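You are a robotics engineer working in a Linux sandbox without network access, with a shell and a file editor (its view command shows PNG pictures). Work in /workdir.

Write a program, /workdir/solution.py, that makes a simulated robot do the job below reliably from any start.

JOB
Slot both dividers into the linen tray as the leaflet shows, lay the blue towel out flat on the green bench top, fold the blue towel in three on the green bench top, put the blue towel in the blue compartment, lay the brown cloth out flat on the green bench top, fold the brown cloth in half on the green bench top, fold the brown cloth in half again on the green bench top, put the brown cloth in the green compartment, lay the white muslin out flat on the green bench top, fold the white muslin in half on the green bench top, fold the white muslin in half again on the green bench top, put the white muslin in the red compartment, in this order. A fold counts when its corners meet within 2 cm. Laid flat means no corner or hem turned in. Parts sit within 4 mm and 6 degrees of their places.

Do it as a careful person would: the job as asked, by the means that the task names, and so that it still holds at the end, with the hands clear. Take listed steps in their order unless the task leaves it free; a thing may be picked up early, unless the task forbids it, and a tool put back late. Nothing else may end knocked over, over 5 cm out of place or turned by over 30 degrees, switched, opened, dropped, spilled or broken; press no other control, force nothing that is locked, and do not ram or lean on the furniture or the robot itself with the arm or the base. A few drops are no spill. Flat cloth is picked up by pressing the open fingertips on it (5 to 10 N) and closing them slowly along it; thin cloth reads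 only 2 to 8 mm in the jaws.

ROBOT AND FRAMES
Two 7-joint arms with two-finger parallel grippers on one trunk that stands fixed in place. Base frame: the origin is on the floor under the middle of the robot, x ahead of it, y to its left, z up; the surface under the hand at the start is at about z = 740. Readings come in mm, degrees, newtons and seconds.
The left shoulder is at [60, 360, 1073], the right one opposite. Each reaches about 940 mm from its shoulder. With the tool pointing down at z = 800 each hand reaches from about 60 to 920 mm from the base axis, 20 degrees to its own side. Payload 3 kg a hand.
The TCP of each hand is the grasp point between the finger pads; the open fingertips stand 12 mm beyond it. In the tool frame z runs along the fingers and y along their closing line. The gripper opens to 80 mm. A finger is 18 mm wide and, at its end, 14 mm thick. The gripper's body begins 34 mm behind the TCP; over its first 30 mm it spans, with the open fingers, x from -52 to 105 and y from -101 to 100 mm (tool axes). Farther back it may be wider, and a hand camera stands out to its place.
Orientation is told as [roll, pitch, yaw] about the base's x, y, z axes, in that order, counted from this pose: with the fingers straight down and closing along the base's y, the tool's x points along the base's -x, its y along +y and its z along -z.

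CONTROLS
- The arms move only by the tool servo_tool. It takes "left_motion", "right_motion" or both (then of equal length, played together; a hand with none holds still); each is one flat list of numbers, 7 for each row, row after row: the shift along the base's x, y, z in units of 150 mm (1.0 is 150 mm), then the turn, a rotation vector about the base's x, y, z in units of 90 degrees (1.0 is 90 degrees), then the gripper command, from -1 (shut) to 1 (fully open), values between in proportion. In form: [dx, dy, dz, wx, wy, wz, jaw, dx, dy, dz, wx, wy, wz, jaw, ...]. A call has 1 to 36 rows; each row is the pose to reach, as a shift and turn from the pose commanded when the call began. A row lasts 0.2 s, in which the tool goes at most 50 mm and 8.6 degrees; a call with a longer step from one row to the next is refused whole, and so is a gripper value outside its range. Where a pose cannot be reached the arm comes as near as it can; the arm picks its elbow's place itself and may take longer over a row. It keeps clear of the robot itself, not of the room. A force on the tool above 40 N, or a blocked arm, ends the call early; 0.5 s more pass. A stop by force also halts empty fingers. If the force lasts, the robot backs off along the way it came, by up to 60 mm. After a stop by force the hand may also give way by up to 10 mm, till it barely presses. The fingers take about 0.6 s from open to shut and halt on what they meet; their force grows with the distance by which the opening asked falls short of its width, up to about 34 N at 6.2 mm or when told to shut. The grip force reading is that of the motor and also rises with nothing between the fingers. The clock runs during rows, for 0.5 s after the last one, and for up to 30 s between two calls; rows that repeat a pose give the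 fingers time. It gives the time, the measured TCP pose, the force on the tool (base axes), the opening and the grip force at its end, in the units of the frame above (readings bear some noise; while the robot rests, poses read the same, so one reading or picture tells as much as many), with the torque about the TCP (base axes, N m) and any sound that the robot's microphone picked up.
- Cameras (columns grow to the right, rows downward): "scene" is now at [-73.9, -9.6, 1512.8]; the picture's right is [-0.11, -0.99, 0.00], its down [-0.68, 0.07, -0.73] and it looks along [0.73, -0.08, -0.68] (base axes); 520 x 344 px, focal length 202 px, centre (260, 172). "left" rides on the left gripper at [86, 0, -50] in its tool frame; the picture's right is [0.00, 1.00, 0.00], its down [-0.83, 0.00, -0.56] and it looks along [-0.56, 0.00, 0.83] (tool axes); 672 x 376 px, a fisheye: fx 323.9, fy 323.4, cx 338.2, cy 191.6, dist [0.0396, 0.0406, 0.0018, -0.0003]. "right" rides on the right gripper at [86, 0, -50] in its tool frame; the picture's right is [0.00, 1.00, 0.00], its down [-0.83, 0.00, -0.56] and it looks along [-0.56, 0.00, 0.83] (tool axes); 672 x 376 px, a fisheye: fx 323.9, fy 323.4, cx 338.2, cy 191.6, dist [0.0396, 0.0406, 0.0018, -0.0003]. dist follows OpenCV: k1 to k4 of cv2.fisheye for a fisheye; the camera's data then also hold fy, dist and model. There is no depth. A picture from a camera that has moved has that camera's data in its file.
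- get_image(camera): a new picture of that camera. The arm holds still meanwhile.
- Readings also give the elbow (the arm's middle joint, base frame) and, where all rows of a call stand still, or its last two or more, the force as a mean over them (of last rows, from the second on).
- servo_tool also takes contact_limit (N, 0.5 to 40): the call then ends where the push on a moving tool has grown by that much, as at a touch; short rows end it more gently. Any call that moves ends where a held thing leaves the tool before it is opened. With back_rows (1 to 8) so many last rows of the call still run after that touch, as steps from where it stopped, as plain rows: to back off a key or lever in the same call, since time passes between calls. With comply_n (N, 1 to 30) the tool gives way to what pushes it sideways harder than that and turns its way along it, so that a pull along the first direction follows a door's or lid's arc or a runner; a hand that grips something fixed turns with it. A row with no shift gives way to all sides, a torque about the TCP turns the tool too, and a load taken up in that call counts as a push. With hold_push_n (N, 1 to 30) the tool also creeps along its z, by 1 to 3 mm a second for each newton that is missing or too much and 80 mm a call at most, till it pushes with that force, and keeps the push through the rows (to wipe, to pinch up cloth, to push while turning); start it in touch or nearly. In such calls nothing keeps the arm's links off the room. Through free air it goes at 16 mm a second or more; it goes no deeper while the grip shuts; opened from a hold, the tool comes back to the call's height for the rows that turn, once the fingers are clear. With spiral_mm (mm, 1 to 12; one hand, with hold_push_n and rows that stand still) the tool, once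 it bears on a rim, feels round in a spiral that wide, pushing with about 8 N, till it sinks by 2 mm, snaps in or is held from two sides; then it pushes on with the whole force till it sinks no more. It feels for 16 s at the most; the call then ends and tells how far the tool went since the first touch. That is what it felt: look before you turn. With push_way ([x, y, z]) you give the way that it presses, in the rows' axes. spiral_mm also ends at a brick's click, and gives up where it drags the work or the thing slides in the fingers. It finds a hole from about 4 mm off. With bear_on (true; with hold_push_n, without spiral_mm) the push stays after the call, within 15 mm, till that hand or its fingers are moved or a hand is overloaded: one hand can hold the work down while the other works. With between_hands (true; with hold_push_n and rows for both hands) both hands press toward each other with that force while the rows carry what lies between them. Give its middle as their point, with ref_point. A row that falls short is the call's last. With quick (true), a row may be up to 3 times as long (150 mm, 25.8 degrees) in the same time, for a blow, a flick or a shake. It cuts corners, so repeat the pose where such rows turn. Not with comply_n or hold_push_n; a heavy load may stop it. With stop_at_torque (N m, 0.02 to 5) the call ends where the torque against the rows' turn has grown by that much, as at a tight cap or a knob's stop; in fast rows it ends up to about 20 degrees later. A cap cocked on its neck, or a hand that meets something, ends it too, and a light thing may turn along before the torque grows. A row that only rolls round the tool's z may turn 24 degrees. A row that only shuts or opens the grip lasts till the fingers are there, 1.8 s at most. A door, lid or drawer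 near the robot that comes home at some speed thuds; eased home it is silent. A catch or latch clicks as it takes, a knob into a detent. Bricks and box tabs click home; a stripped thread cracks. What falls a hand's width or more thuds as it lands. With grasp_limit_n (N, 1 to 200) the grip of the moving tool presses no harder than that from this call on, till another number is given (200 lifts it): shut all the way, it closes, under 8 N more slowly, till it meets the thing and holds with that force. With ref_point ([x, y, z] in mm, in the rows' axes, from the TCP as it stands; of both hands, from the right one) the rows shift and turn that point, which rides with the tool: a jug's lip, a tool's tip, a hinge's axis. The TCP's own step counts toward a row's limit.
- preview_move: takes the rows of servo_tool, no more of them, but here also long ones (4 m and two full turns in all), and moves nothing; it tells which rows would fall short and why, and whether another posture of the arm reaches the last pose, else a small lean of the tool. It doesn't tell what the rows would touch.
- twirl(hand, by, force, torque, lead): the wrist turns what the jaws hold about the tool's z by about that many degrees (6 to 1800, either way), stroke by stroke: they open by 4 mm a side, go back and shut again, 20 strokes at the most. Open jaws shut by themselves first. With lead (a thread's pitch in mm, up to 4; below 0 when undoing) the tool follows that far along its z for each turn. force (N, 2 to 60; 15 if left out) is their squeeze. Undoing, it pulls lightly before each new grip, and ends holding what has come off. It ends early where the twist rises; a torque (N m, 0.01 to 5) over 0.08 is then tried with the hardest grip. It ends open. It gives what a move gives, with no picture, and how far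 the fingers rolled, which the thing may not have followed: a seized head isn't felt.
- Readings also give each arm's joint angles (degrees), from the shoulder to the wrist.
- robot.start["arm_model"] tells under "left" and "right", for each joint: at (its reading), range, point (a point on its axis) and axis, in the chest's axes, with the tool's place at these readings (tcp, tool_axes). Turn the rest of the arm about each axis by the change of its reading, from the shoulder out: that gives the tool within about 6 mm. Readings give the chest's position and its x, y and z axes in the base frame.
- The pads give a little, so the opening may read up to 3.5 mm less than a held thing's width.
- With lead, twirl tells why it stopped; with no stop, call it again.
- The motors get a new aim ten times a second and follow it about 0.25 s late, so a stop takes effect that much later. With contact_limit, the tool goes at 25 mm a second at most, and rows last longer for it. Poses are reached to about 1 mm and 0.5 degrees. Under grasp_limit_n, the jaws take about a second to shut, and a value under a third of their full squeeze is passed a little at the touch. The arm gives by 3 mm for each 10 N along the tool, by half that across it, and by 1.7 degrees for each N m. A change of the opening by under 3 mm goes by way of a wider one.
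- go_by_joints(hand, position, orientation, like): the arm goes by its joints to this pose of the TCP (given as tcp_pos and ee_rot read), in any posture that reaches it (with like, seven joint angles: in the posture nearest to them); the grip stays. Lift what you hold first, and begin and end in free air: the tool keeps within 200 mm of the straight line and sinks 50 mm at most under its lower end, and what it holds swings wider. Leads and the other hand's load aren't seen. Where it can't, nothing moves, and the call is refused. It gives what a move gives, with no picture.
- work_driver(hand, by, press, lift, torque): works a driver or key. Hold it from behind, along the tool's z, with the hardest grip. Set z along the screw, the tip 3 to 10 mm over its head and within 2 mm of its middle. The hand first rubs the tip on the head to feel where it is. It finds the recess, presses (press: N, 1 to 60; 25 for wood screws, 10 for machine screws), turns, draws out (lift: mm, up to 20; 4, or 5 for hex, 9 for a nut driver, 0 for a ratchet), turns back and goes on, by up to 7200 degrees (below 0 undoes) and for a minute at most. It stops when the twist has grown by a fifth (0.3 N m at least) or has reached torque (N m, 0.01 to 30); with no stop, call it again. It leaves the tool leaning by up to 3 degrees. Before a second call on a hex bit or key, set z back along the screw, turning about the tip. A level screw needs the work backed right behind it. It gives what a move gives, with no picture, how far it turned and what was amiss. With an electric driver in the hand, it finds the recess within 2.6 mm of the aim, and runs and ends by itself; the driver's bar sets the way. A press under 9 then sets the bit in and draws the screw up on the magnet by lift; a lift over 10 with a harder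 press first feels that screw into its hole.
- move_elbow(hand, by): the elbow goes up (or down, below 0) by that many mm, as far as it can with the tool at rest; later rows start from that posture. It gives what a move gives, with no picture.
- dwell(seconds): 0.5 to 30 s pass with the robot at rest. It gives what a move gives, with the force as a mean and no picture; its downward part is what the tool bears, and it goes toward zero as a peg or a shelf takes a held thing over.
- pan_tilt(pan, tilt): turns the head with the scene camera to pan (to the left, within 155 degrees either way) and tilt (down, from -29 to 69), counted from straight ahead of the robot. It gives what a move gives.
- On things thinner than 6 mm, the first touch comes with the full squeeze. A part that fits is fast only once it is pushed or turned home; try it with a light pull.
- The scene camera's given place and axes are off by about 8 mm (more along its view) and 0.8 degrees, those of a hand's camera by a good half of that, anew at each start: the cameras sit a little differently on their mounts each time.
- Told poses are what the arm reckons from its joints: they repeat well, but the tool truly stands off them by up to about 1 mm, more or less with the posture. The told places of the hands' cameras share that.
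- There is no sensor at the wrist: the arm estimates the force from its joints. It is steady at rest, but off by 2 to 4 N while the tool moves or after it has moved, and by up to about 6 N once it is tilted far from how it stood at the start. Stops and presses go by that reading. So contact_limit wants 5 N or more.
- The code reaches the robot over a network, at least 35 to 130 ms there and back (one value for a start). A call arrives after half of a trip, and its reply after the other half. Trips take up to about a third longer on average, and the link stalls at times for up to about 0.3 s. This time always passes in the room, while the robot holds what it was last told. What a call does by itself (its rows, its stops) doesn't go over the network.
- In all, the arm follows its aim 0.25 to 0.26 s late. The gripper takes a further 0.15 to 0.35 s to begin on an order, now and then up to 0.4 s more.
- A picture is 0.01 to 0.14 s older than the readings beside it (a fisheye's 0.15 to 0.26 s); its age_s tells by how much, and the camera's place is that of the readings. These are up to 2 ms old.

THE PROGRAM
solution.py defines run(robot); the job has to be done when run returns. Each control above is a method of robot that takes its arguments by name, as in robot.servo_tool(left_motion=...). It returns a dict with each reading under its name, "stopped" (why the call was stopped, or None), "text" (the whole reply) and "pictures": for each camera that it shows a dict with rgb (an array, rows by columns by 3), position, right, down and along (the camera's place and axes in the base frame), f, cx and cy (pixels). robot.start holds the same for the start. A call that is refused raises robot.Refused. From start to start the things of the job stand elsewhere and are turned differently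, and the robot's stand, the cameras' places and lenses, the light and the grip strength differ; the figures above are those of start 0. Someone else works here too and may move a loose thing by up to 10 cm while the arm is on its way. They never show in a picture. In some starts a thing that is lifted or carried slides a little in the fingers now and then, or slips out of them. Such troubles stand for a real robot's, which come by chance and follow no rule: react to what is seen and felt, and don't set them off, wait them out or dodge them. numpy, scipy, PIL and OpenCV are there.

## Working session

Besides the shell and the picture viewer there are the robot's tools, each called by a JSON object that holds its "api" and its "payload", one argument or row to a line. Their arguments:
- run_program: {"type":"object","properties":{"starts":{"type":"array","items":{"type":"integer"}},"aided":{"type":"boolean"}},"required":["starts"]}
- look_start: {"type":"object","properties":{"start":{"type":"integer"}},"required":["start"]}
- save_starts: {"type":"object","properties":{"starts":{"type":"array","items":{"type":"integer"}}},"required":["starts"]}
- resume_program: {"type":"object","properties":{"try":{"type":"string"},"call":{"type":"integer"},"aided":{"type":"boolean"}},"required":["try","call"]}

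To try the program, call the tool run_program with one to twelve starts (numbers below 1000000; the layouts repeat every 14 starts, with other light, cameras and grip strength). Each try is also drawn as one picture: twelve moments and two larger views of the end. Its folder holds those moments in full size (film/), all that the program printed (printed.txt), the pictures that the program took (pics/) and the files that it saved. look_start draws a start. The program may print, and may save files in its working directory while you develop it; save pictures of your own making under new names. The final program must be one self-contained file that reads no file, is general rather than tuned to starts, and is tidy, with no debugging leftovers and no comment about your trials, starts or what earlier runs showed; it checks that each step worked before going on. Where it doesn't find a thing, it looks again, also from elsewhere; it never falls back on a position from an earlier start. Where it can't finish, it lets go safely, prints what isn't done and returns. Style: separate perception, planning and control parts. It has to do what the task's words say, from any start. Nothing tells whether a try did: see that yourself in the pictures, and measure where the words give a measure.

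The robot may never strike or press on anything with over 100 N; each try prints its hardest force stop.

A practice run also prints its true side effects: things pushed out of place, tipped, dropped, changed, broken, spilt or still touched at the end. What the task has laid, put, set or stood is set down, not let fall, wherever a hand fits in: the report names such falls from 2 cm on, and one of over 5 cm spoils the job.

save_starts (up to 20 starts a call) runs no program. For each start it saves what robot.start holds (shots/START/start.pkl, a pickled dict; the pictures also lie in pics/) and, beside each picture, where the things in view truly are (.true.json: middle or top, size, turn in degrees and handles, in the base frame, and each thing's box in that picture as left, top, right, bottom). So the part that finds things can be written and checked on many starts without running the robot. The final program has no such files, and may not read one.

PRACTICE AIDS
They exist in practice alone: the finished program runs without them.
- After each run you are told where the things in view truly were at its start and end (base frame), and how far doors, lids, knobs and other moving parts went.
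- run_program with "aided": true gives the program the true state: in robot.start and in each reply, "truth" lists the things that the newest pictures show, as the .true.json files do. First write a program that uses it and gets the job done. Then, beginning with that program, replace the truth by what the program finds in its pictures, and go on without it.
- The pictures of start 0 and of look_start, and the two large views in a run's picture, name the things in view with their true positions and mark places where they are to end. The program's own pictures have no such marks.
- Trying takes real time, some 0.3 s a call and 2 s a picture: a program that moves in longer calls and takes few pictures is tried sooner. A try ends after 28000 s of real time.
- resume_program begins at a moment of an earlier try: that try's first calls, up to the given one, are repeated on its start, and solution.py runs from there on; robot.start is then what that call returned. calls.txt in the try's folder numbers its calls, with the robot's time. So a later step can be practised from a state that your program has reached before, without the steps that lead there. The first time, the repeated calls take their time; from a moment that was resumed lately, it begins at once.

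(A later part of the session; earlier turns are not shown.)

{"api": "run_program", "payload": {
  "starts": [0,1,2,3,4,5,6,8,9,10,105,111],
  "aided": true
}}

```text
start 0: the program ran to its end; ended at 226 s after 151 calls; force stops 0; side effects: none; picture: runs/037_start0/film.png
truly, at the start (base frame, mm): long divider middle [783.0, -336.0, 761.0], turned -92.0 degrees; short divider middle [917.0, -207.0, 761.0], turned 4.0 degrees; blue towel middle [682.0, -182.0, 758.0], its own corners [[754.0, -91.0, 752.0], [655.0, -137.0, 741.0], [665.0, -208.0, 794.0], [711.0, -249.0, 741.0]], 24% lying open; green bench top top [913.0, -195.0, 740.0], turned -90.0 degrees; blue compartment top [756.0, -666.0, 746.0], turned -90.0 degrees; brown cloth middle [751.0, 73.0, 757.0], its own corners [[823.0, 69.0, 741.0], [734.0, 164.0, 767.0], [641.0, 83.0, 741.0], [829.0, -28.0, 741.0]], 35% lying open; green compartment top [847.0, -483.0, 746.0], turned -90.0 degrees; white muslin middle [728.0, 319.0, 756.0], its own corners [[786.0, 326.0, 741.0], [716.0, 360.0, 741.0], [587.0, 330.0, 741.0], [787.0, 220.0, 741.0]], 38% lying open; red compartment top [664.0, -483.0, 746.0], turned -90.0 degrees; linen tray middle [756.0, -575.0, 760.0], turned -90.0 degrees; gift box left front ear middle [623.0, -359.0, 581.0], turned to -0.0 degrees (shut 90.0, open 0.0); gift box left side middle [623.0, -257.0, 581.0], turned to 0.0 degrees (shut 90.0, open 0.0)
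truly, at the end (base frame, mm): long divider middle [761.0, -576.0, 767.0], turned 90.0 degrees; short divider middle [761.0, -483.0, 767.0], turned 0.0 degrees; blue towel middle [681.0, -183.0, 755.0], its own corners [[754.0, -92.0, 753.0], [655.0, -138.0, 741.0], [665.0, -217.0, 775.0], [711.0, -262.0, 741.0]], 26% lying open; green bench top top [913.0, -195.0, 740.0], turned -90.0 degrees; blue compartment top [761.0, -667.0, 746.0], turned -90.0 degrees; brown cloth middle [751.0, 73.0, 757.0], its own corners [[823.0, 69.0, 741.0], [734.0, 164.0, 767.0], [641.0, 83.0, 741.0], [829.0, -28.0, 741.0]], 35% lying open; green compartment top [852.0, -484.0, 746.0], turned -90.0 degrees; white muslin middle [728.0, 319.0, 756.0], its own corners [[786.0, 326.0, 741.0], [716.0, 360.0, 741.0], [587.0, 330.0, 741.0], [787.0, 220.0, 741.0]], 38% lying open; red compartment top [669.0, -484.0, 746.0], turned -90.0 degrees; linen tray middle [761.0, -575.0, 760.0], turned -90.0 degrees
truly, parts that move: gift box left front ear turns from 90 (shut) to 0 (open) degrees: -0 at the start, -0 to -0 on the way, -0 at the end; gift box left side turns from 90 (shut) to 0 (open) degrees: 0 at the start, 0 to 0 on the way, 0 at the end; gift box left back ear turns from 90 (shut) to 0 (open) degrees: 0 at the start, 0 to 0 on the way, 0 at the end; gift box left lid wing turns from 90 (shut) to 0 (open) degrees: 0 at the start, 0 to 0 on the way, 0 at the end
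   52 s  Trying again: test drop.
   76 s  Trying again: the fingers missed the lying long divider.
  100 s  Trying again: the fingers missed the lying long divider.
  156 s  The long divider had fallen over, and is stood up.
  188 s  The long divider sits in its slots.
  224 s  The short divider sits in its slots.
The dividers are in their slots, and the three cloths lie folded in their compartments.

start 1: the program ran to its end; ended at 234 s after 141 calls; force stops 0; side effects: none; picture: runs/037_start1/film.png
truly, at the start (base frame, mm): long divider middle [767.0, -244.0, 761.0], turned -93.0 degrees; short divider middle [872.0, -72.0, 761.0], turned -10.0 degrees; blue towel middle [721.0, -78.0, 759.0], its own corners [[780.0, 25.0, 743.0], [694.0, -36.0, 741.0], [650.0, -92.0, 775.0], [830.0, -178.0, 741.0]], 29% lying open; blue compartment top [756.0, -566.0, 746.0], turned -90.0 degrees; brown cloth middle [740.0, 169.0, 757.0], its own corners [[821.0, 200.0, 741.0], [735.0, 267.0, 767.0], [635.0, 155.0, 741.0], [835.0, 87.0, 742.0]], 38% lying open; green compartment top [847.0, -383.0, 746.0], turned -90.0 degrees; white muslin middle [725.0, 428.0, 755.0], its own corners [[781.0, 446.0, 741.0], [722.0, 487.0, 752.0], [581.0, 422.0, 741.0], [795.0, 344.0, 741.0]], 37% lying open; red compartment top [664.0, -383.0, 746.0], turned -90.0 degrees; linen tray middle [756.0, -475.0, 760.0], turned -90.0 degrees; gift box left front ear middle [623.0, -259.0, 581.0], turned to -0.0 degrees (shut 90.0, open 0.0); gift box left lid wing middle [634.0, 46.0, 581.0], turned to 0.0 degrees (shut 90.0, open 0.0); gift box left side middle [623.0, -157.0, 581.0], turned to 0.0 degrees (shut 90.0, open 0.0)
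truly, at the end (base frame, mm): long divider middle [768.0, -477.0, 767.0], turned -90.0 degrees; short divider middle [768.0, -385.0, 767.0], turned 180.0 degrees; blue towel middle [716.0, -80.0, 757.0], its own corners [[779.0, 24.0, 743.0], [688.0, -33.0, 741.0], [649.0, -94.0, 775.0], [803.0, -177.0, 741.0]], 28% lying open; green bench top top [913.0, -95.0, 740.0], turned -90.0 degrees; blue compartment top [767.0, -568.0, 746.0], turned -90.0 degrees; brown cloth middle [740.0, 169.0, 757.0], its own corners [[821.0, 200.0, 741.0], [735.0, 267.0, 767.0], [635.0, 155.0, 741.0], [835.0, 87.0, 742.0]], 38% lying open; green compartment top [859.0, -385.0, 746.0], turned -90.0 degrees; white muslin middle [725.0, 428.0, 755.0], its own corners [[781.0, 446.0, 741.0], [722.0, 487.0, 752.0], [581.0, 422.0, 741.0], [795.0, 344.0, 741.0]], 37% lying open; red compartment top [676.0, -385.0, 746.0], turned -90.0 degrees; linen tray middle [768.0, -477.0, 760.0], turned -90.0 degrees
truly, parts that move: gift box left front ear turns from 90 (shut) to 0 (open) degrees: -0 at the start, -0 to -0 on the way, -0 at the end; gift box left lid wing turns from 90 (shut) to 0 (open) degrees: 0 at the start, 0 to 0 on the way, 0 at the end; gift box left side turns from 90 (shut) to 0 (open) degrees: 0 at the start, 0 to 0 on the way, 0 at the end; gift box left back ear turns from 90 (shut) to 0 (open) degrees: 0 at the start, 0 to 0 on the way, 0 at the end
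   68 s  Trying again: the long divider did not find its slots.
  112 s  The long divider sits in its slots.
  132 s  Trying again: test drop.
  199 s  The short divider had fallen over, and is stood up.
  231 s  The short divider sits in its slots.
The dividers are in their slots, and the three cloths lie folded in their compartments.

start 2: the program ran to its end; ended at 188 s after 149 calls; force stops 0; side effects: none; picture: runs/037_start2/film.png
truly, at the start (base frame, mm): long divider middle [787.0, -335.0, 761.0], turned -88.0 degrees; short divider middle [913.0, -191.0, 761.0], turned -23.0 degrees; blue towel middle [672.0, -175.0, 756.0], its own corners [[741.0, -86.0, 741.0], [646.0, -120.0, 741.0], [622.0, -197.0, 794.0], [769.0, -284.0, 741.0]], 28% lying open; green bench top top [913.0, -195.0, 740.0], turned -90.0 degrees; blue compartment top [756.0, -666.0, 746.0], turned -90.0 degrees; brown cloth middle [796.0, 91.0, 755.0], its own corners [[876.0, 143.0, 741.0], [755.0, 180.0, 768.0], [690.0, 69.0, 741.0], [893.0, -3.0, 742.0]], 38% lying open; green compartment top [847.0, -483.0, 746.0], turned -90.0 degrees; white muslin middle [714.0, 287.0, 755.0], its own corners [[792.0, 309.0, 741.0], [724.0, 347.0, 749.0], [572.0, 301.0, 741.0], [772.0, 172.0, 741.0]], 40% lying open; red compartment top [664.0, -483.0, 746.0], turned -90.0 degrees
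truly, at the end (base frame, mm): long divider middle [763.0, -510.0, 784.0], turned -90.0 degrees; short divider middle [913.0, -191.0, 761.0], turned -23.0 degrees; blue towel middle [672.0, -175.0, 756.0], its own corners [[741.0, -86.0, 741.0], [646.0, -120.0, 741.0], [622.0, -197.0, 794.0], [769.0, -284.0, 741.0]], 28% lying open; green bench top top [913.0, -195.0, 740.0], turned -90.0 degrees; blue compartment top [756.0, -666.0, 746.0], turned -90.0 degrees; brown cloth middle [796.0, 91.0, 755.0], its own corners [[876.0, 143.0, 741.0], [755.0, 180.0, 768.0], [690.0, 69.0, 741.0], [893.0, -3.0, 742.0]], 38% lying open; green compartment top [848.0, -483.0, 746.0], turned -90.0 degrees; white muslin middle [714.0, 287.0, 755.0], its own corners [[792.0, 309.0, 741.0], [724.0, 347.0, 749.0], [572.0, 301.0, 741.0], [772.0, 172.0, 741.0]], 40% lying open; red compartment top [665.0, -483.0, 746.0], turned -90.0 degrees; linen tray middle [756.0, -575.0, 760.0], turned -90.0 degrees
truly, parts that move: gift box left front ear turns from 90 (shut) to 0 (open) degrees: -0 at the start, -0 to -0 on the way, -0 at the end; gift box left side turns from 90 (shut) to 0 (open) degrees: 0 at the start, 0 to 0 on the way, 0 at the end; gift box left back ear turns from 90 (shut) to 0 (open) degrees: 0 at the start, 0 to 0 on the way, 0 at the end; gift box left lid wing turns from 90 (shut) to 0 (open) degrees: 0 at the start, 0 to 0 on the way, 0 at the end
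   51 s  Trying again: test drop.
   67 s  Trying again: the long divider is no longer where it was.
   80 s  Trying again: the long divider is no longer where it was.
   94 s  Trying again: the long divider is no longer where it was.
  118 s  Trying again: the long divider is not to be seen.
  132 s  Trying again: the long divider is no longer where it was.
  145 s  Trying again: the long divider is no longer where it was.
  159 s  Trying again: the long divider is no longer where it was.
  172 s  Trying again: the long divider is no longer where it was.
Could not slot in the long divider: the long divider is no longer where it was.
Not done: slot in the long divider; slot in the short divider; lay out, fold and put away the blue towel; lay out, fold and put away the brown cloth; lay out, fold and put away the white muslin

start 3: the program ran to its end; ended at 273 s after 184 calls; force stops 0; side effects: none; picture: runs/037_start3/film.png
truly, at the start (base frame, mm): long divider middle [763.0, -334.0, 761.0], turned -87.0 degrees; short divider middle [890.0, -216.0, 761.0], turned 27.0 degrees; blue towel middle [686.0, -165.0, 759.0], its own corners [[763.0, -83.0, 742.0], [663.0, -123.0, 741.0], [628.0, -143.0, 768.0], [775.0, -251.0, 741.0]], 24% lying open; green bench top top [913.0, -195.0, 740.0], turned -90.0 degrees; blue compartment top [756.0, -666.0, 746.0], turned -90.0 degrees; brown cloth middle [796.0, 91.0, 755.0], its own corners [[876.0, 143.0, 741.0], [755.0, 180.0, 768.0], [690.0, 69.0, 741.0], [893.0, -3.0, 742.0]], 38% lying open; green compartment top [847.0, -483.0, 746.0], turned -90.0 degrees; white muslin middle [714.0, 287.0, 755.0], its own corners [[792.0, 309.0, 741.0], [724.0, 347.0, 749.0], [572.0, 301.0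, 741.0], [772.0, 172.0, 741.0]], 40% lying open; red compartment top [664.0, -483.0, 746.0], turned -90.0 degrees; linen tray middle [756.0, -575.0, 760.0], turned -90.0 degrees
truly, at the end (base frame, mm): long divider middle [760.0, -573.0, 767.0], turned -90.0 degrees; short divider middle [802.0, -333.0, 769.0], turned 90.0 degrees; blue towel middle [686.0, -165.0, 759.0], its own corners [[763.0, -83.0, 742.0], [663.0, -123.0, 741.0], [628.0, -143.0, 768.0], [775.0, -251.0, 741.0]], 24% lying open; green bench top top [913.0, -195.0, 740.0], turned -90.0 degrees; blue compartment top [760.0, -664.0, 746.0], turned -90.0 degrees; brown cloth middle [796.0, 91.0, 755.0], its own corners [[876.0, 143.0, 741.0], [755.0, 180.0, 768.0], [690.0, 69.0, 741.0], [893.0, -3.0, 742.0]], 38% lying open; green compartment top [851.0, -481.0, 746.0], turned -90.0 degrees; white muslin middle [714.0, 287.0, 755.0], its own corners [[792.0, 309.0, 741.0], [724.0, 347.0, 749.0], [572.0, 301.0, 741.0], [772.0, 172.0, 741.0]], 40% lying open; red compartment top [668.0, -481.0, 746.0], turned -90.0 degrees; linen tray middle [760.0, -573.0, 760.0], turned -90.0 degrees
truly, parts that move: gift box left front ear turns from 90 (shut) to 0 (open) degrees: -0 at the start, -0 to -0 on the way, -0 at the end; gift box left side turns from 90 (shut) to 0 (open) degrees: 0 at the start, 0 to 0 on the way, 0 at the end; gift box left back ear turns from 90 (shut) to 0 (open) degrees: 0 at the start, 0 to 0 on the way, 0 at the end; gift box left lid wing turns from 90 (shut) to 0 (open) degrees: 0 at the start, 0 to 0 on the way, 0 at the end
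   48 s  Trying again: stopped in row 7 (right hand): the held thing left the tool; the commanded pose is now the measured one.
   89 s  The long divider sits in its slots.
  105 s  Trying again: the fingers missed the short divider.
  134 s  Trying again: test drop.
  151 s  Trying again: the short divider is no longer where it was.
  168 s  Trying again: the short divider is no longer where it was.
  184 s  Trying again: the short divider is no longer where it was.
  201 s  Trying again: the short divider is no longer where it was.
  218 s  Trying again: the short divider is no longer where it was.
  235 s  Trying again: the short divider is no longer where it was.
  253 s  Trying again: the short divider is no longer where it was.
Could not slot in the short divider: the short divider is no longer where it was.
Not done: slot in the short divider; lay out, fold and put away the blue towel; lay out, fold and put away the brown cloth; lay out, fold and put away the white muslin

start 4: the program ran to its end; ended at 276 s after 187 calls; force stops 0; side effects: none; picture: runs/037_start4/film.png
truly, at the start (base frame, mm): long divider middle [781.0, -344.0, 761.0], turned -96.0 degrees; short divider middle [909.0, -158.0, 761.0], turned 16.0 degrees; blue towel middle [677.0, -174.0, 758.0], its own corners [[745.0, -74.0, 741.0], [649.0, -130.0, 741.0], [614.0, -191.0, 782.0], [779.0, -253.0, 741.0]], 27% lying open; green bench top top [913.0, -195.0, 740.0], turned -90.0 degrees; blue compartment top [756.0, -666.0, 746.0], turned -90.0 degrees; brown cloth middle [820.0, 72.0, 756.0], its own corners [[867.0, 102.0, 741.0], [813.0, 166.0, 772.0], [714.0, 77.0, 741.0], [894.0, -38.0, 742.0]], 35% lying open; green compartment top [847.0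, -483.0, 746.0], turned -90.0 degrees; white muslin middle [707.0, 315.0, 755.0], its own corners [[767.0, 330.0, 741.0], [709.0, 364.0, 742.0], [562.0, 316.0, 741.0], [773.0, 213.0, 741.0]], 40% lying open; red compartment top [664.0, -483.0, 746.0], turned -90.0 degrees; linen tray middle [756.0, -575.0, 760.0], turned -90.0 degrees
truly, at the end (base frame, mm): long divider middle [766.0, -575.0, 767.0], turned -90.0 degrees; short divider middle [731.0, -483.0, 751.0], turned -137.0 degrees; blue towel middle [677.0, -174.0, 758.0], its own corners [[745.0, -74.0, 741.0], [649.0, -130.0, 741.0], [614.0, -191.0, 782.0], [779.0, -253.0, 741.0]], 27% lying open; green bench top top [913.0, -195.0, 740.0], turned -90.0 degrees; blue compartment top [767.0, -666.0, 746.0], turned -90.0 degrees; brown cloth middle [820.0, 72.0, 756.0], its own corners [[867.0, 102.0, 741.0], [813.0, 166.0, 772.0], [714.0, 77.0, 741.0], [894.0, -38.0, 742.0]], 35% lying open; green compartment top [857.0, -483.0, 746.0], turned -90.0 degrees; white muslin middle [707.0, 315.0, 755.0], its own corners [[767.0, 330.0, 741.0], [709.0, 364.0, 742.0], [562.0, 316.0, 741.0], [773.0, 213.0, 741.0]], 40% lying open; red compartment top [674.0, -484.0, 746.0], turned -90.0 degrees; linen tray middle [766.0, -575.0, 760.0], turned -90.0 degrees
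truly, parts that move: gift box left front ear turns from 90 (shut) to 0 (open) degrees: -0 at the start, -0 to -0 on the way, -0 at the end; gift box left side turns from 90 (shut) to 0 (open) degrees: 0 at the start, 0 to 0 on the way, 0 at the end; gift box left back ear turns from 90 (shut) to 0 (open) degrees: 0 at the start, 0 to 0 on the way, 0 at the end; gift box left lid wing turns from 90 (shut) to 0 (open) degrees: 0 at the start, 0 to 0 on the way, 0 at the end
   52 s  Trying again: the long divider did not find its slots.
   93 s  The long divider sits in its slots.
  114 s  Trying again: test drop.
  132 s  Trying again: the short divider is no longer where it was.
  151 s  Trying again: the short divider is no longer where it was.
  168 s  Trying again: the short divider is no longer where it was.
  184 s  Trying again: the short divider is no longer where it was.
  200 s  Trying again: the short divider is no longer where it was.
  218 s  Trying again: the short divider is no longer where it was.
  237 s  Trying again: the short divider is no longer where it was.
  256 s  Trying again: the short divider is no longer where it was.
Could not slot in the short divider: the short divider is no longer where it was.
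Not done: slot in the short divider; lay out, fold and put away the blue towel; lay out, fold and put away the brown cloth; lay out, fold and put away the white muslin

start 5: the program ran to its end; ended at 138 s after 86 calls; force stops 0; side effects: none; picture: runs/037_start5/film.png
truly, at the start (base frame, mm): long divider middle [745.0, -336.0, 761.0], turned -88.0 degrees; short divider middle [897.0, -150.0, 761.0], turned -10.0 degrees; blue towel middle [713.0, -184.0, 758.0], its own corners [[783.0, -79.0, 741.0], [674.0, -122.0, 741.0], [659.0, -182.0, 783.0], [770.0, -229.0, 741.0]], 26% lying open; green bench top top [913.0, -195.0, 740.0], turned -90.0 degrees; blue compartment top [756.0, -666.0, 746.0], turned -90.0 degrees; brown cloth middle [768.0, 59.0, 756.0], its own corners [[838.0, 99.0, 741.0], [757.0, 159.0, 766.0], [649.0, 34.0, 741.0], [869.0, -18.0, 742.0]], 36% lying open; green compartment top [847.0, -483.0, 746.0], turned -90.0 degrees; white muslin middle [714.0, 287.0, 755.0], its own corners [[792.0, 309.0, 741.0], [724.0, 347.0, 749.0], [572.0, 301.0, 741.0], [772.0, 172.0, 741.0]], 40% lying open; red compartment top [664.0, -483.0, 746.0], turned -90.0 degrees
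truly, at the end (base frame, mm): long divider middle [760.0, -578.0, 767.0], turned -90.0 degrees; short divider middle [760.0, -486.0, 767.0], turned 0.0 degrees; blue towel middle [713.0, -185.0, 757.0], its own corners [[783.0, -79.0, 741.0], [674.0, -122.0, 741.0], [668.0, -195.0, 784.0], [775.0, -232.0, 741.0]], 27% lying open; green bench top top [913.0, -195.0, 740.0], turned -90.0 degrees; blue compartment top [761.0, -669.0, 746.0], turned -90.0 degrees; brown cloth middle [768.0, 59.0, 756.0], its own corners [[838.0, 99.0, 741.0], [757.0, 159.0, 766.0], [649.0, 34.0, 741.0], [869.0, -18.0, 742.0]], 36% lying open; green compartment top [852.0, -486.0, 746.0], turned -90.0 degrees; white muslin middle [714.0, 287.0, 755.0], its own corners [[792.0, 309.0, 741.0], [724.0, 347.0, 749.0], [572.0, 301.0, 741.0], [772.0, 172.0, 741.0]], 40% lying open; red compartment top [669.0, -487.0, 746.0], turned -90.0 degrees; linen tray middle [761.0, -578.0, 760.0], turned -90.0 degrees
truly, parts that move: gift box left front ear turns from 90 (shut) to 0 (open) degrees: -0 at the start, -0 to -0 on the way, -0 at the end; gift box left side turns from 90 (shut) to 0 (open) degrees: 0 at the start, 0 to 0 on the way, 0 at the end; gift box left back ear turns from 90 (shut) to 0 (open) degrees: 0 at the start, 0 to 0 on the way, 0 at the end; gift box left lid wing turns from 90 (shut) to 0 (open) degrees: 0 at the start, 0 to 0 on the way, 0 at the end
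   38 s  Trying again: test drop.
   53 s  Trying again: the long divider is no longer where it was.
   94 s  The long divider sits in its slots.
  134 s  The short divider sits in its slots.
The dividers are in their slots, and the three cloths lie folded in their compartments.

start 6: the program ran to its end; ended at 212 s after 125 calls; force stops 0; side effects: none; picture: runs/037_start6/film.png
truly, at the start (base frame, mm): long divider middle [764.0, -382.0, 761.0], turned -92.0 degrees; short divider middle [856.0, -245.0, 761.0], turned 2.0 degrees; blue towel middle [674.0, -221.0, 760.0], its own corners [[748.0, -128.0, 741.0], [649.0, -179.0, 741.0], [621.0, -246.0, 788.0], [773.0, -281.0, 741.0]], 25% lying open; green bench top top [913.0, -245.0, 740.0], turned -90.0 degrees; blue compartment top [756.0, -716.0, 746.0], turned -90.0 degrees; brown cloth middle [731.0, 2.0, 755.0], its own corners [[795.0, 43.0, 741.0], [662.0, 82.0, 762.0], [634.0, 1.0, 741.0], [830.0, -86.0, 741.0]], 36% lying open; green compartment top [847.0, -533.0, 746.0], turned -90.0 degrees; white muslin middle [729.0, 286.0, 755.0], its own corners [[780.0, 300.0, 741.0], [715.0, 338.0, 741.0], [590.0, 276.0, 741.0], [794.0, 214.0, 741.0]], 31% lying open; red compartment top [664.0, -533.0, 746.0], turned -90.0 degrees
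truly, at the end (base frame, mm): long divider middle [768.0, -625.0, 767.0], turned -90.0 degrees; short divider middle [768.0, -533.0, 767.0], turned 0.0 degrees; blue towel middle [679.0, -221.0, 756.0], its own corners [[754.0, -130.0, 741.0], [650.0, -176.0, 741.0], [626.0, -252.0, 783.0], [781.0, -291.0, 742.0]], 27% lying open; green bench top top [913.0, -245.0, 740.0], turned -90.0 degrees; blue compartment top [768.0, -716.0, 746.0], turned -90.0 degrees; brown cloth middle [731.0, 2.0, 755.0], its own corners [[795.0, 43.0, 741.0], [662.0, 82.0, 762.0], [634.0, 1.0, 741.0], [830.0, -86.0, 741.0]], 36% lying open; green compartment top [859.0, -533.0, 746.0], turned -90.0 degrees; white muslin middle [729.0, 286.0, 755.0], its own corners [[780.0, 300.0, 741.0], [715.0, 338.0, 741.0], [590.0, 276.0, 741.0], [794.0, 214.0, 741.0]], 31% lying open; red compartment top [676.0, -533.0, 746.0], turned -90.0 degrees; linen tray middle [768.0, -625.0, 760.0], turned -90.0 degrees; side plate middle [440.0, 845.0, 830.0], turned 0.0 degrees
truly, parts that move: gift box left front ear turns from 90 (shut) to 0 (open) degrees: -0 at the start, -0 to -0 on the way, -0 at the end; gift box left side turns from 90 (shut) to 0 (open) degrees: 0 at the start, 0 to 0 on the way, 0 at the end; gift box left back ear turns from 90 (shut) to 0 (open) degrees: 0 at the start, 0 to 0 on the way, 0 at the end; gift box left lid wing turns from 90 (shut) to 0 (open) degrees: 0 at the start, 0 to 0 on the way, 0 at the end
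   55 s  Trying again: the long divider did not find its slots.
   98 s  The long divider sits in its slots.
  119 s  Trying again: test drop.
  178 s  The short divider had fallen over, and is stood up.
  210 s  The short divider sits in its slots.
The dividers are in their slots, and the three cloths lie folded in their compartments.

start 8: the program ran to its end; ended at 167 s after 135 calls; force stops 0; side effects: none; picture: runs/037_start8/film.png
truly, at the start (base frame, mm): long divider middle [761.0, -332.0, 761.0], turned -88.0 degrees; short divider middle [917.0, -175.0, 761.0], turned 28.0 degrees; blue towel middle [694.0, -177.0, 758.0], its own corners [[747.0, -75.0, 741.0], [673.0, -130.0, 741.0], [632.0, -197.0, 789.0], [798.0, -273.0, 741.0]], 28% lying open; green bench top top [913.0, -195.0, 740.0], turned -90.0 degrees; blue compartment top [756.0, -666.0, 746.0], turned -90.0 degrees; brown cloth middle [776.0, 62.0, 757.0], its own corners [[840.0, 96.0, 741.0], [747.0, 164.0, 768.0], [677.0, 61.0, 745.0], [831.0, -22.0, 741.0]], 34% lying open; green compartment top [847.0, -483.0, 746.0], turned -90.0 degrees; white muslin middle [748.0, 314.0, 758.0], its own corners [[812.0, 323.0, 741.0], [754.0, 369.0, 742.0], [640.0, 316.0, 742.0], [814.0, 223.0, 741.0]], 30% lying open; red compartment top [664.0, -483.0, 746.0], turned -90.0 degrees
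truly, at the end (base frame, mm): long divider middle [759.0, -425.0, 784.0], turned -89.0 degrees; short divider middle [917.0, -175.0, 761.0], turned 28.0 degrees; blue towel middle [694.0, -177.0, 758.0], its own corners [[747.0, -75.0, 741.0], [673.0, -130.0, 741.0], [632.0, -197.0, 789.0], [798.0, -273.0, 741.0]], 28% lying open; green bench top top [913.0, -195.0, 740.0], turned -90.0 degrees; blue compartment top [756.0, -666.0, 746.0], turned -90.0 degrees; brown cloth middle [776.0, 62.0, 757.0], its own corners [[840.0, 96.0, 741.0], [747.0, 164.0, 768.0], [677.0, 61.0, 745.0], [831.0, -22.0, 741.0]], 34% lying open; green compartment top [847.0, -483.0, 746.0], turned -90.0 degrees; white muslin middle [748.0, 314.0, 758.0], its own corners [[812.0, 323.0, 741.0], [754.0, 369.0, 742.0], [640.0, 316.0, 742.0], [814.0, 223.0, 741.0]], 30% lying open; red compartment top [664.0, -483.0, 746.0], turned -90.0 degrees; linen tray middle [756.0, -575.0, 760.0], turned -90.0 degrees
truly, parts that move: gift box left front ear turns from 90 (shut) to 0 (open) degrees: -0 at the start, -0 to -0 on the way, -0 at the end; gift box left side turns from 90 (shut) to 0 (open) degrees: 0 at the start, 0 to 0 on the way, 0 at the end; gift box left back ear turns from 90 (shut) to 0 (open) degrees: 0 at the start, 0 to 0 on the way, 0 at the end; gift box left lid wing turns from 90 (shut) to 0 (open) degrees: 0 at the start, 0 to 0 on the way, 0 at the end
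   38 s  Trying again: test drop.
   55 s  Trying again: the long divider is no longer where it was.
   69 s  Trying again: the long divider is no longer where it was.
   82 s  Trying again: the long divider is no longer where it was.
   96 s  Trying again: the long divider is no longer where it was.
  110 s  Trying again: the long divider is no longer where it was.
  123 s  Trying again: the long divider is no longer where it was.
  137 s  Trying again: the long divider is no longer where it was.
  151 s  Trying again: the long divider is no longer where it was.
Could not slot in the long divider: the long divider is no longer where it was.
Not done: slot in the long divider; slot in the short divider; lay out, fold and put away the blue towel; lay out, fold and put away the brown cloth; lay out, fold and put away the white muslin

start 9: the program ran to its end; ended at 679 s after 425 calls; force stops 0; side effects: none; picture: runs/037_start9/film.png
truly, at the start (base frame, mm): long divider middle [749.0, -235.0, 761.0], turned -92.0 degrees; short divider middle [856.0, -101.0, 761.0], turned -23.0 degrees; blue towel middle [726.0, -78.0, 758.0], its own corners [[799.0, 28.0, 749.0], [699.0, -31.0, 741.0], [679.0, -116.0, 788.0], [784.0, -156.0, 741.0]], 29% lying open; green bench top top [913.0, -95.0, 740.0], turned -90.0 degrees; blue compartment top [756.0, -566.0, 746.0], turned -90.0 degrees; brown cloth middle [770.0, 180.0, 758.0], its own corners [[854.0, 245.0, 745.0], [758.0, 256.0, 773.0], [723.0, 196.0, 741.0], [852.0, 79.0, 741.0]], 31% lying open; green compartment top [847.0, -383.0, 746.0], turned -90.0 degrees; white muslin middle [719.0, 424.0, 755.0], its own corners [[772.0, 436.0, 741.0], [704.0, 466.0, 752.0], [572.0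, 409.0, 744.0], [797.0, 357.0, 741.0]], 37% lying open; red compartment top [664.0, -383.0, 746.0], turned -90.0 degrees; linen tray middle [756.0, -475.0, 760.0], turned -90.0 degrees
truly, at the end (base frame, mm): long divider middle [759.0, -474.0, 767.0], turned -90.0 degrees; short divider middle [859.0, -97.0, 745.0], turned -82.0 degrees; blue towel middle [726.0, -78.0, 758.0], its own corners [[799.0, 28.0, 749.0], [699.0, -31.0, 741.0], [679.0, -116.0, 788.0], [783.0, -156.0, 741.0]], 29% lying open; green bench top top [913.0, -95.0, 740.0], turned -90.0 degrees; blue compartment top [760.0, -566.0, 746.0], turned -90.0 degrees; brown cloth middle [770.0, 180.0, 758.0], its own corners [[854.0, 245.0, 745.0], [758.0, 256.0, 773.0], [723.0, 196.0, 741.0], [852.0, 79.0, 741.0]], 31% lying open; green compartment top [851.0, -383.0, 746.0], turned -90.0 degrees; white muslin middle [719.0, 424.0, 755.0], its own corners [[772.0, 436.0, 741.0], [704.0, 466.0, 752.0], [572.0, 409.0, 744.0], [797.0, 357.0, 741.0]], 37% lying open; red compartment top [668.0, -383.0, 746.0], turned -90.0 degrees; linen tray middle [760.0, -474.0, 760.0], turned -90.0 degrees
truly, parts that move: gift box left front ear turns from 90 (shut) to 0 (open) degrees: -0 at the start, -0 to -0 on the way, -0 at the end; gift box left side turns from 90 (shut) to 0 (open) degrees: 0 at the start, 0 to 0 on the way, 0 at the end; gift box left back ear turns from 90 (shut) to 0 (open) degrees: 0 at the start, 0 to 0 on the way, 0 at the end; gift box left lid wing turns from 90 (shut) to 0 (open) degrees: 0 at the start, 0 to 0 on the way, 0 at the end
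   56 s  Trying again: the long divider did not find its slots.
   98 s  The long divider sits in its slots.
  118 s  Trying again: test drop.
  181 s  Trying again: the short divider lies where it cannot be taken.
  242 s  Trying again: the short divider lies where it cannot be taken.
  304 s  Trying again: the short divider lies where it cannot be taken.
  367 s  Trying again: the short divider lies where it cannot be taken.
  429 s  Trying again: the short divider lies where it cannot be taken.
  490 s  Trying again: the short divider lies where it cannot be taken.
  551 s  Trying again: the short divider lies where it cannot be taken.
  613 s  Trying again: the short divider lies where it cannot be taken.
Could not slot in the short divider: the short divider lies where it cannot be taken.
Not done: slot in the short divider; lay out, fold and put away the blue towel; lay out, fold and put away the brown cloth; lay out, fold and put away the white muslin

start 10: the program ran to its end; ended at 190 s after 117 calls; force stops 0; side effects: none; picture: runs/037_start10/film.png
truly, at the start (base frame, mm): long divider middle [739.0, -344.0, 761.0], turned -87.0 degrees; short divider middle [907.0, -209.0, 761.0], turned 9.0 degrees; blue towel middle [645.0, -164.0, 758.0], its own corners [[707.0, -63.0, 742.0], [617.0, -109.0, 741.0], [588.0, -194.0, 785.0], [688.0, -234.0, 741.0]], 26% lying open; green bench top top [913.0, -195.0, 740.0], turned -90.0 degrees; blue compartment top [756.0, -666.0, 746.0], turned -90.0 degrees; brown cloth middle [732.0, 77.0, 756.0], its own corners [[802.0, 107.0, 741.0], [715.0, 141.0, 772.0], [626.0, 65.0, 741.0], [825.0, -15.0, 742.0]], 34% lying open; green compartment top [847.0, -483.0, 746.0], turned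 -90.0 degrees; white muslin middle [708.0, 318.0, 756.0], its own corners [[767.0, 334.0, 741.0], [712.0, 359.0, 741.0], [592.0, 333.0, 742.0], [772.0, 222.0, 741.0]], 33% lying open; red compartment top [664.0, -483.0, 746.0], turned -90.0 degrees
truly, at the end (base frame, mm): long divider middle [753.0, -606.0, 768.0], turned -1.0 degrees; short divider middle [907.0, -209.0, 761.0], turned 9.0 degrees; blue towel middle [645.0, -164.0, 758.0], its own corners [[707.0, -63.0, 742.0], [617.0, -109.0, 741.0], [588.0, -194.0, 785.0], [688.0, -234.0, 741.0]], 26% lying open; green bench top top [913.0, -195.0, 740.0], turned -90.0 degrees; blue compartment top [756.0, -667.0, 746.0], turned -90.0 degrees; brown cloth middle [732.0, 77.0, 756.0], its own corners [[802.0, 107.0, 741.0], [715.0, 141.0, 772.0], [626.0, 65.0, 741.0], [825.0, -15.0, 742.0]], 34% lying open; green compartment top [848.0, -483.0, 746.0], turned -90.0 degrees; white muslin middle [708.0, 318.0, 756.0], its own corners [[767.0, 334.0, 741.0], [712.0, 359.0, 741.0], [592.0, 333.0, 742.0], [772.0, 222.0, 741.0]], 33% lying open; red compartment top [665.0, -484.0, 746.0], turned -90.0 degrees; linen tray middle [756.0, -575.0, 760.0], turned -90.0 degrees
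truly, parts that move: gift box left front ear turns from 90 (shut) to 0 (open) degrees: -0 at the start, -0 to -0 on the way, -0 at the end; gift box left side turns from 90 (shut) to 0 (open) degrees: 0 at the start, 0 to 0 on the way, 0 at the end; gift box left back ear turns from 90 (shut) to 0 (open) degrees: 0 at the start, 0 to 0 on the way, 0 at the end; gift box left lid wing turns from 90 (shut) to 0 (open) degrees: 0 at the start, 0 to 0 on the way, 0 at the end
   39 s  Trying again: test drop.
   54 s  Trying again: the fingers missed the long divider.
   70 s  Trying again: the fingers missed the long divider.
   86 s  Trying again: the fingers missed the long divider.
  103 s  Trying again: the fingers missed the long divider.
  119 s  Trying again: the fingers missed the long divider.
  135 s  Trying again: the fingers missed the long divider.
  151 s  Trying again: the fingers missed the long divider.
  168 s  Trying again: the fingers missed the long divider.
Could not slot in the long divider: the fingers missed the long divider.
Not done: slot in the long divider; slot in the short divider; lay out, fold and put away the blue towel; lay out, fold and put away the brown cloth; lay out, fold and put away the white muslin

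start 105: the program ran to its end; ended at 191 s after 145 calls; force stops 0; side effects: none; picture: runs/037_start105/film.png
truly, at the start (base frame, mm): long divider middle [721.0, -338.0, 761.0], turned -92.0 degrees; short divider middle [899.0, -173.0, 761.0], turned 18.0 degrees; blue towel middle [694.0, -177.0, 758.0], its own corners [[747.0, -75.0, 741.0], [673.0, -130.0, 741.0], [632.0, -197.0, 789.0], [798.0, -273.0, 741.0]], 28% lying open; green bench top top [913.0, -195.0, 740.0], turned -90.0 degrees; blue compartment top [756.0, -666.0, 746.0], turned -90.0 degrees; brown cloth middle [807.0, 51.0, 755.0], its own corners [[875.0, 88.0, 741.0], [774.0, 151.0, 767.0], [690.0, 49.0, 741.0], [888.0, -59.0, 742.0]], 38% lying open; green compartment top [847.0, -483.0, 746.0], turned -90.0 degrees; white muslin middle [721.0, 315.0, 758.0], its own corners [[797.0, 335.0, 741.0], [732.0, 373.0, 747.0], [614.0, 317.0, 741.0], [781.0, 210.0, 741.0]], 31% lying open; red compartment top [664.0, -483.0, 746.0], turned -90.0 degrees; linen tray middle [756.0, -575.0, 760.0], turned -90.0 degrees; gift box left front ear middle [623.0, -359.0, 581.0], turned to -0.0 degrees (shut 90.0, open 0.0); gift box left side middle [623.0, -257.0, 581.0], turned to 0.0 degrees (shut 90.0, open 0.0)
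truly, at the end (base frame, mm): long divider middle [749.0, -513.0, 784.0], turned -91.0 degrees; short divider middle [899.0, -173.0, 761.0], turned 18.0 degrees; blue towel middle [694.0, -177.0, 758.0], its own corners [[747.0, -75.0, 741.0], [673.0, -130.0, 741.0], [632.0, -197.0, 789.0], [798.0, -273.0, 741.0]], 28% lying open; green bench top top [913.0, -195.0, 740.0], turned -90.0 degrees; blue compartment top [756.0, -666.0, 746.0], turned -90.0 degrees; brown cloth middle [807.0, 51.0, 755.0], its own corners [[875.0, 88.0, 741.0], [774.0, 151.0, 767.0], [690.0, 49.0, 741.0], [888.0, -59.0, 742.0]], 38% lying open; green compartment top [847.0, -483.0, 746.0], turned -90.0 degrees; white muslin middle [721.0, 315.0, 758.0], its own corners [[797.0, 335.0, 741.0], [732.0, 373.0, 747.0], [614.0, 317.0, 741.0], [781.0, 210.0, 741.0]], 31% lying open; red compartment top [664.0, -483.0, 746.0], turned -90.0 degrees; linen tray middle [756.0, -575.0, 760.0], turned -90.0 degrees
truly, parts that move: gift box left front ear turns from 90 (shut) to 0 (open) degrees: -0 at the start, -0 to -0 on the way, -0 at the end; gift box left side turns from 90 (shut) to 0 (open) degrees: 0 at the start, 0 to 0 on the way, 0 at the end; gift box left back ear turns from 90 (shut) to 0 (open) degrees: 0 at the start, 0 to 0 on the way, 0 at the end; gift box left lid wing turns from 90 (shut) to 0 (open) degrees: 0 at the start, 0 to 0 on the way, 0 at the end
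   55 s  Trying again: test drop.
   73 s  Trying again: the long divider is no longer where it was.
   87 s  Trying again: the long divider is no longer where it was.
  102 s  Trying again: the long divider is no longer where it was.
  116 s  Trying again: the long divider is no longer where it was.
  130 s  Trying again: the long divider is no longer where it was.
  145 s  Trying again: the long divider is no longer where it was.
  159 s  Trying again: the long divider is no longer where it was.
  174 s  Trying again: the long divider is no longer where it was.
Could not slot in the long divider: the long divider is no longer where it was.
Not done: slot in the long divider; slot in the short divider; lay out, fold and put away the blue towel; lay out, fold and put away the brown cloth; lay out, fold and put away the white muslin

start 111: the program ran to its end; ended at 97 s after 58 calls; force stops 0; side effects: none; picture: runs/037_start111/film.png
truly, at the start (base frame, mm): long divider middle [759.0, -340.0, 761.0], turned -85.0 degrees; short divider middle [911.0, -213.0, 761.0], turned -35.0 degrees; blue towel middle [726.0, -179.0, 758.0], its own corners [[792.0, -81.0, 741.0], [708.0, -140.0, 741.0], [675.0, -220.0, 782.0], [823.0, -264.0, 741.0]], 27% lying open; green bench top top [913.0, -195.0, 740.0], turned -90.0 degrees; blue compartment top [756.0, -666.0, 746.0], turned -90.0 degrees; brown cloth middle [828.0, 57.0, 759.0], its own corners [[885.0, 78.0, 741.0], [799.0, 153.0, 768.0], [730.0, 59.0, 741.0], [874.0, -14.0, 742.0]], 31% lying open; green compartment top [847.0, -483.0, 746.0], turned -90.0 degrees; white muslin middle [729.0, 310.0, 756.0], its own corners [[788.0, 328.0, 741.0], [724.0, 387.0, 741.0], [583.0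, 308.0, 742.0], [798.0, 219.0, 741.0]], 38% lying open; red compartment top [664.0, -483.0, 746.0], turned -90.0 degrees
truly, at the end (base frame, mm): long divider middle [759.0, -579.0, 767.0], turned -90.0 degrees; short divider middle [758.0, -487.0, 767.0], turned 0.0 degrees; blue towel middle [726.0, -179.0, 758.0], its own corners [[792.0, -81.0, 741.0], [708.0, -140.0, 741.0], [675.0, -220.0, 782.0], [823.0, -264.0, 741.0]], 27% lying open; green bench top top [913.0, -195.0, 740.0], turned -90.0 degrees; blue compartment top [759.0, -671.0, 746.0], turned -90.0 degrees; brown cloth middle [828.0, 57.0, 759.0], its own corners [[885.0, 78.0, 741.0], [799.0, 153.0, 768.0], [730.0, 59.0, 741.0], [874.0, -14.0, 742.0]], 31% lying open; green compartment top [849.0, -487.0, 746.0], turned -90.0 degrees; white muslin middle [729.0, 310.0, 756.0], its own corners [[788.0, 328.0, 741.0], [724.0, 387.0, 741.0], [583.0, 308.0, 742.0], [798.0, 219.0, 741.0]], 38% lying open; red compartment top [666.0, -488.0, 746.0], turned -90.0 degrees; linen tray middle [759.0, -579.0, 760.0], turned -90.0 degrees
truly, parts that move: gift box left front ear turns from 90 (shut) to 0 (open) degrees: -0 at the start, -0 to -0 on the way, -0 at the end; gift box left side turns from 90 (shut) to 0 (open) degrees: 0 at the start, 0 to 0 on the way, 0 at the end; gift box left back ear turns from 90 (shut) to 0 (open) degrees: 0 at the start, 0 to 0 on the way, 0 at the end; gift box left lid wing turns from 90 (shut) to 0 (open) degrees: 0 at the start, 0 to 0 on the way, 0 at the end
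   56 s  The long divider sits in its slots.
   94 s  The short divider sits in its slots.
The dividers are in their slots, and the three cloths lie folded in their compartments.
```

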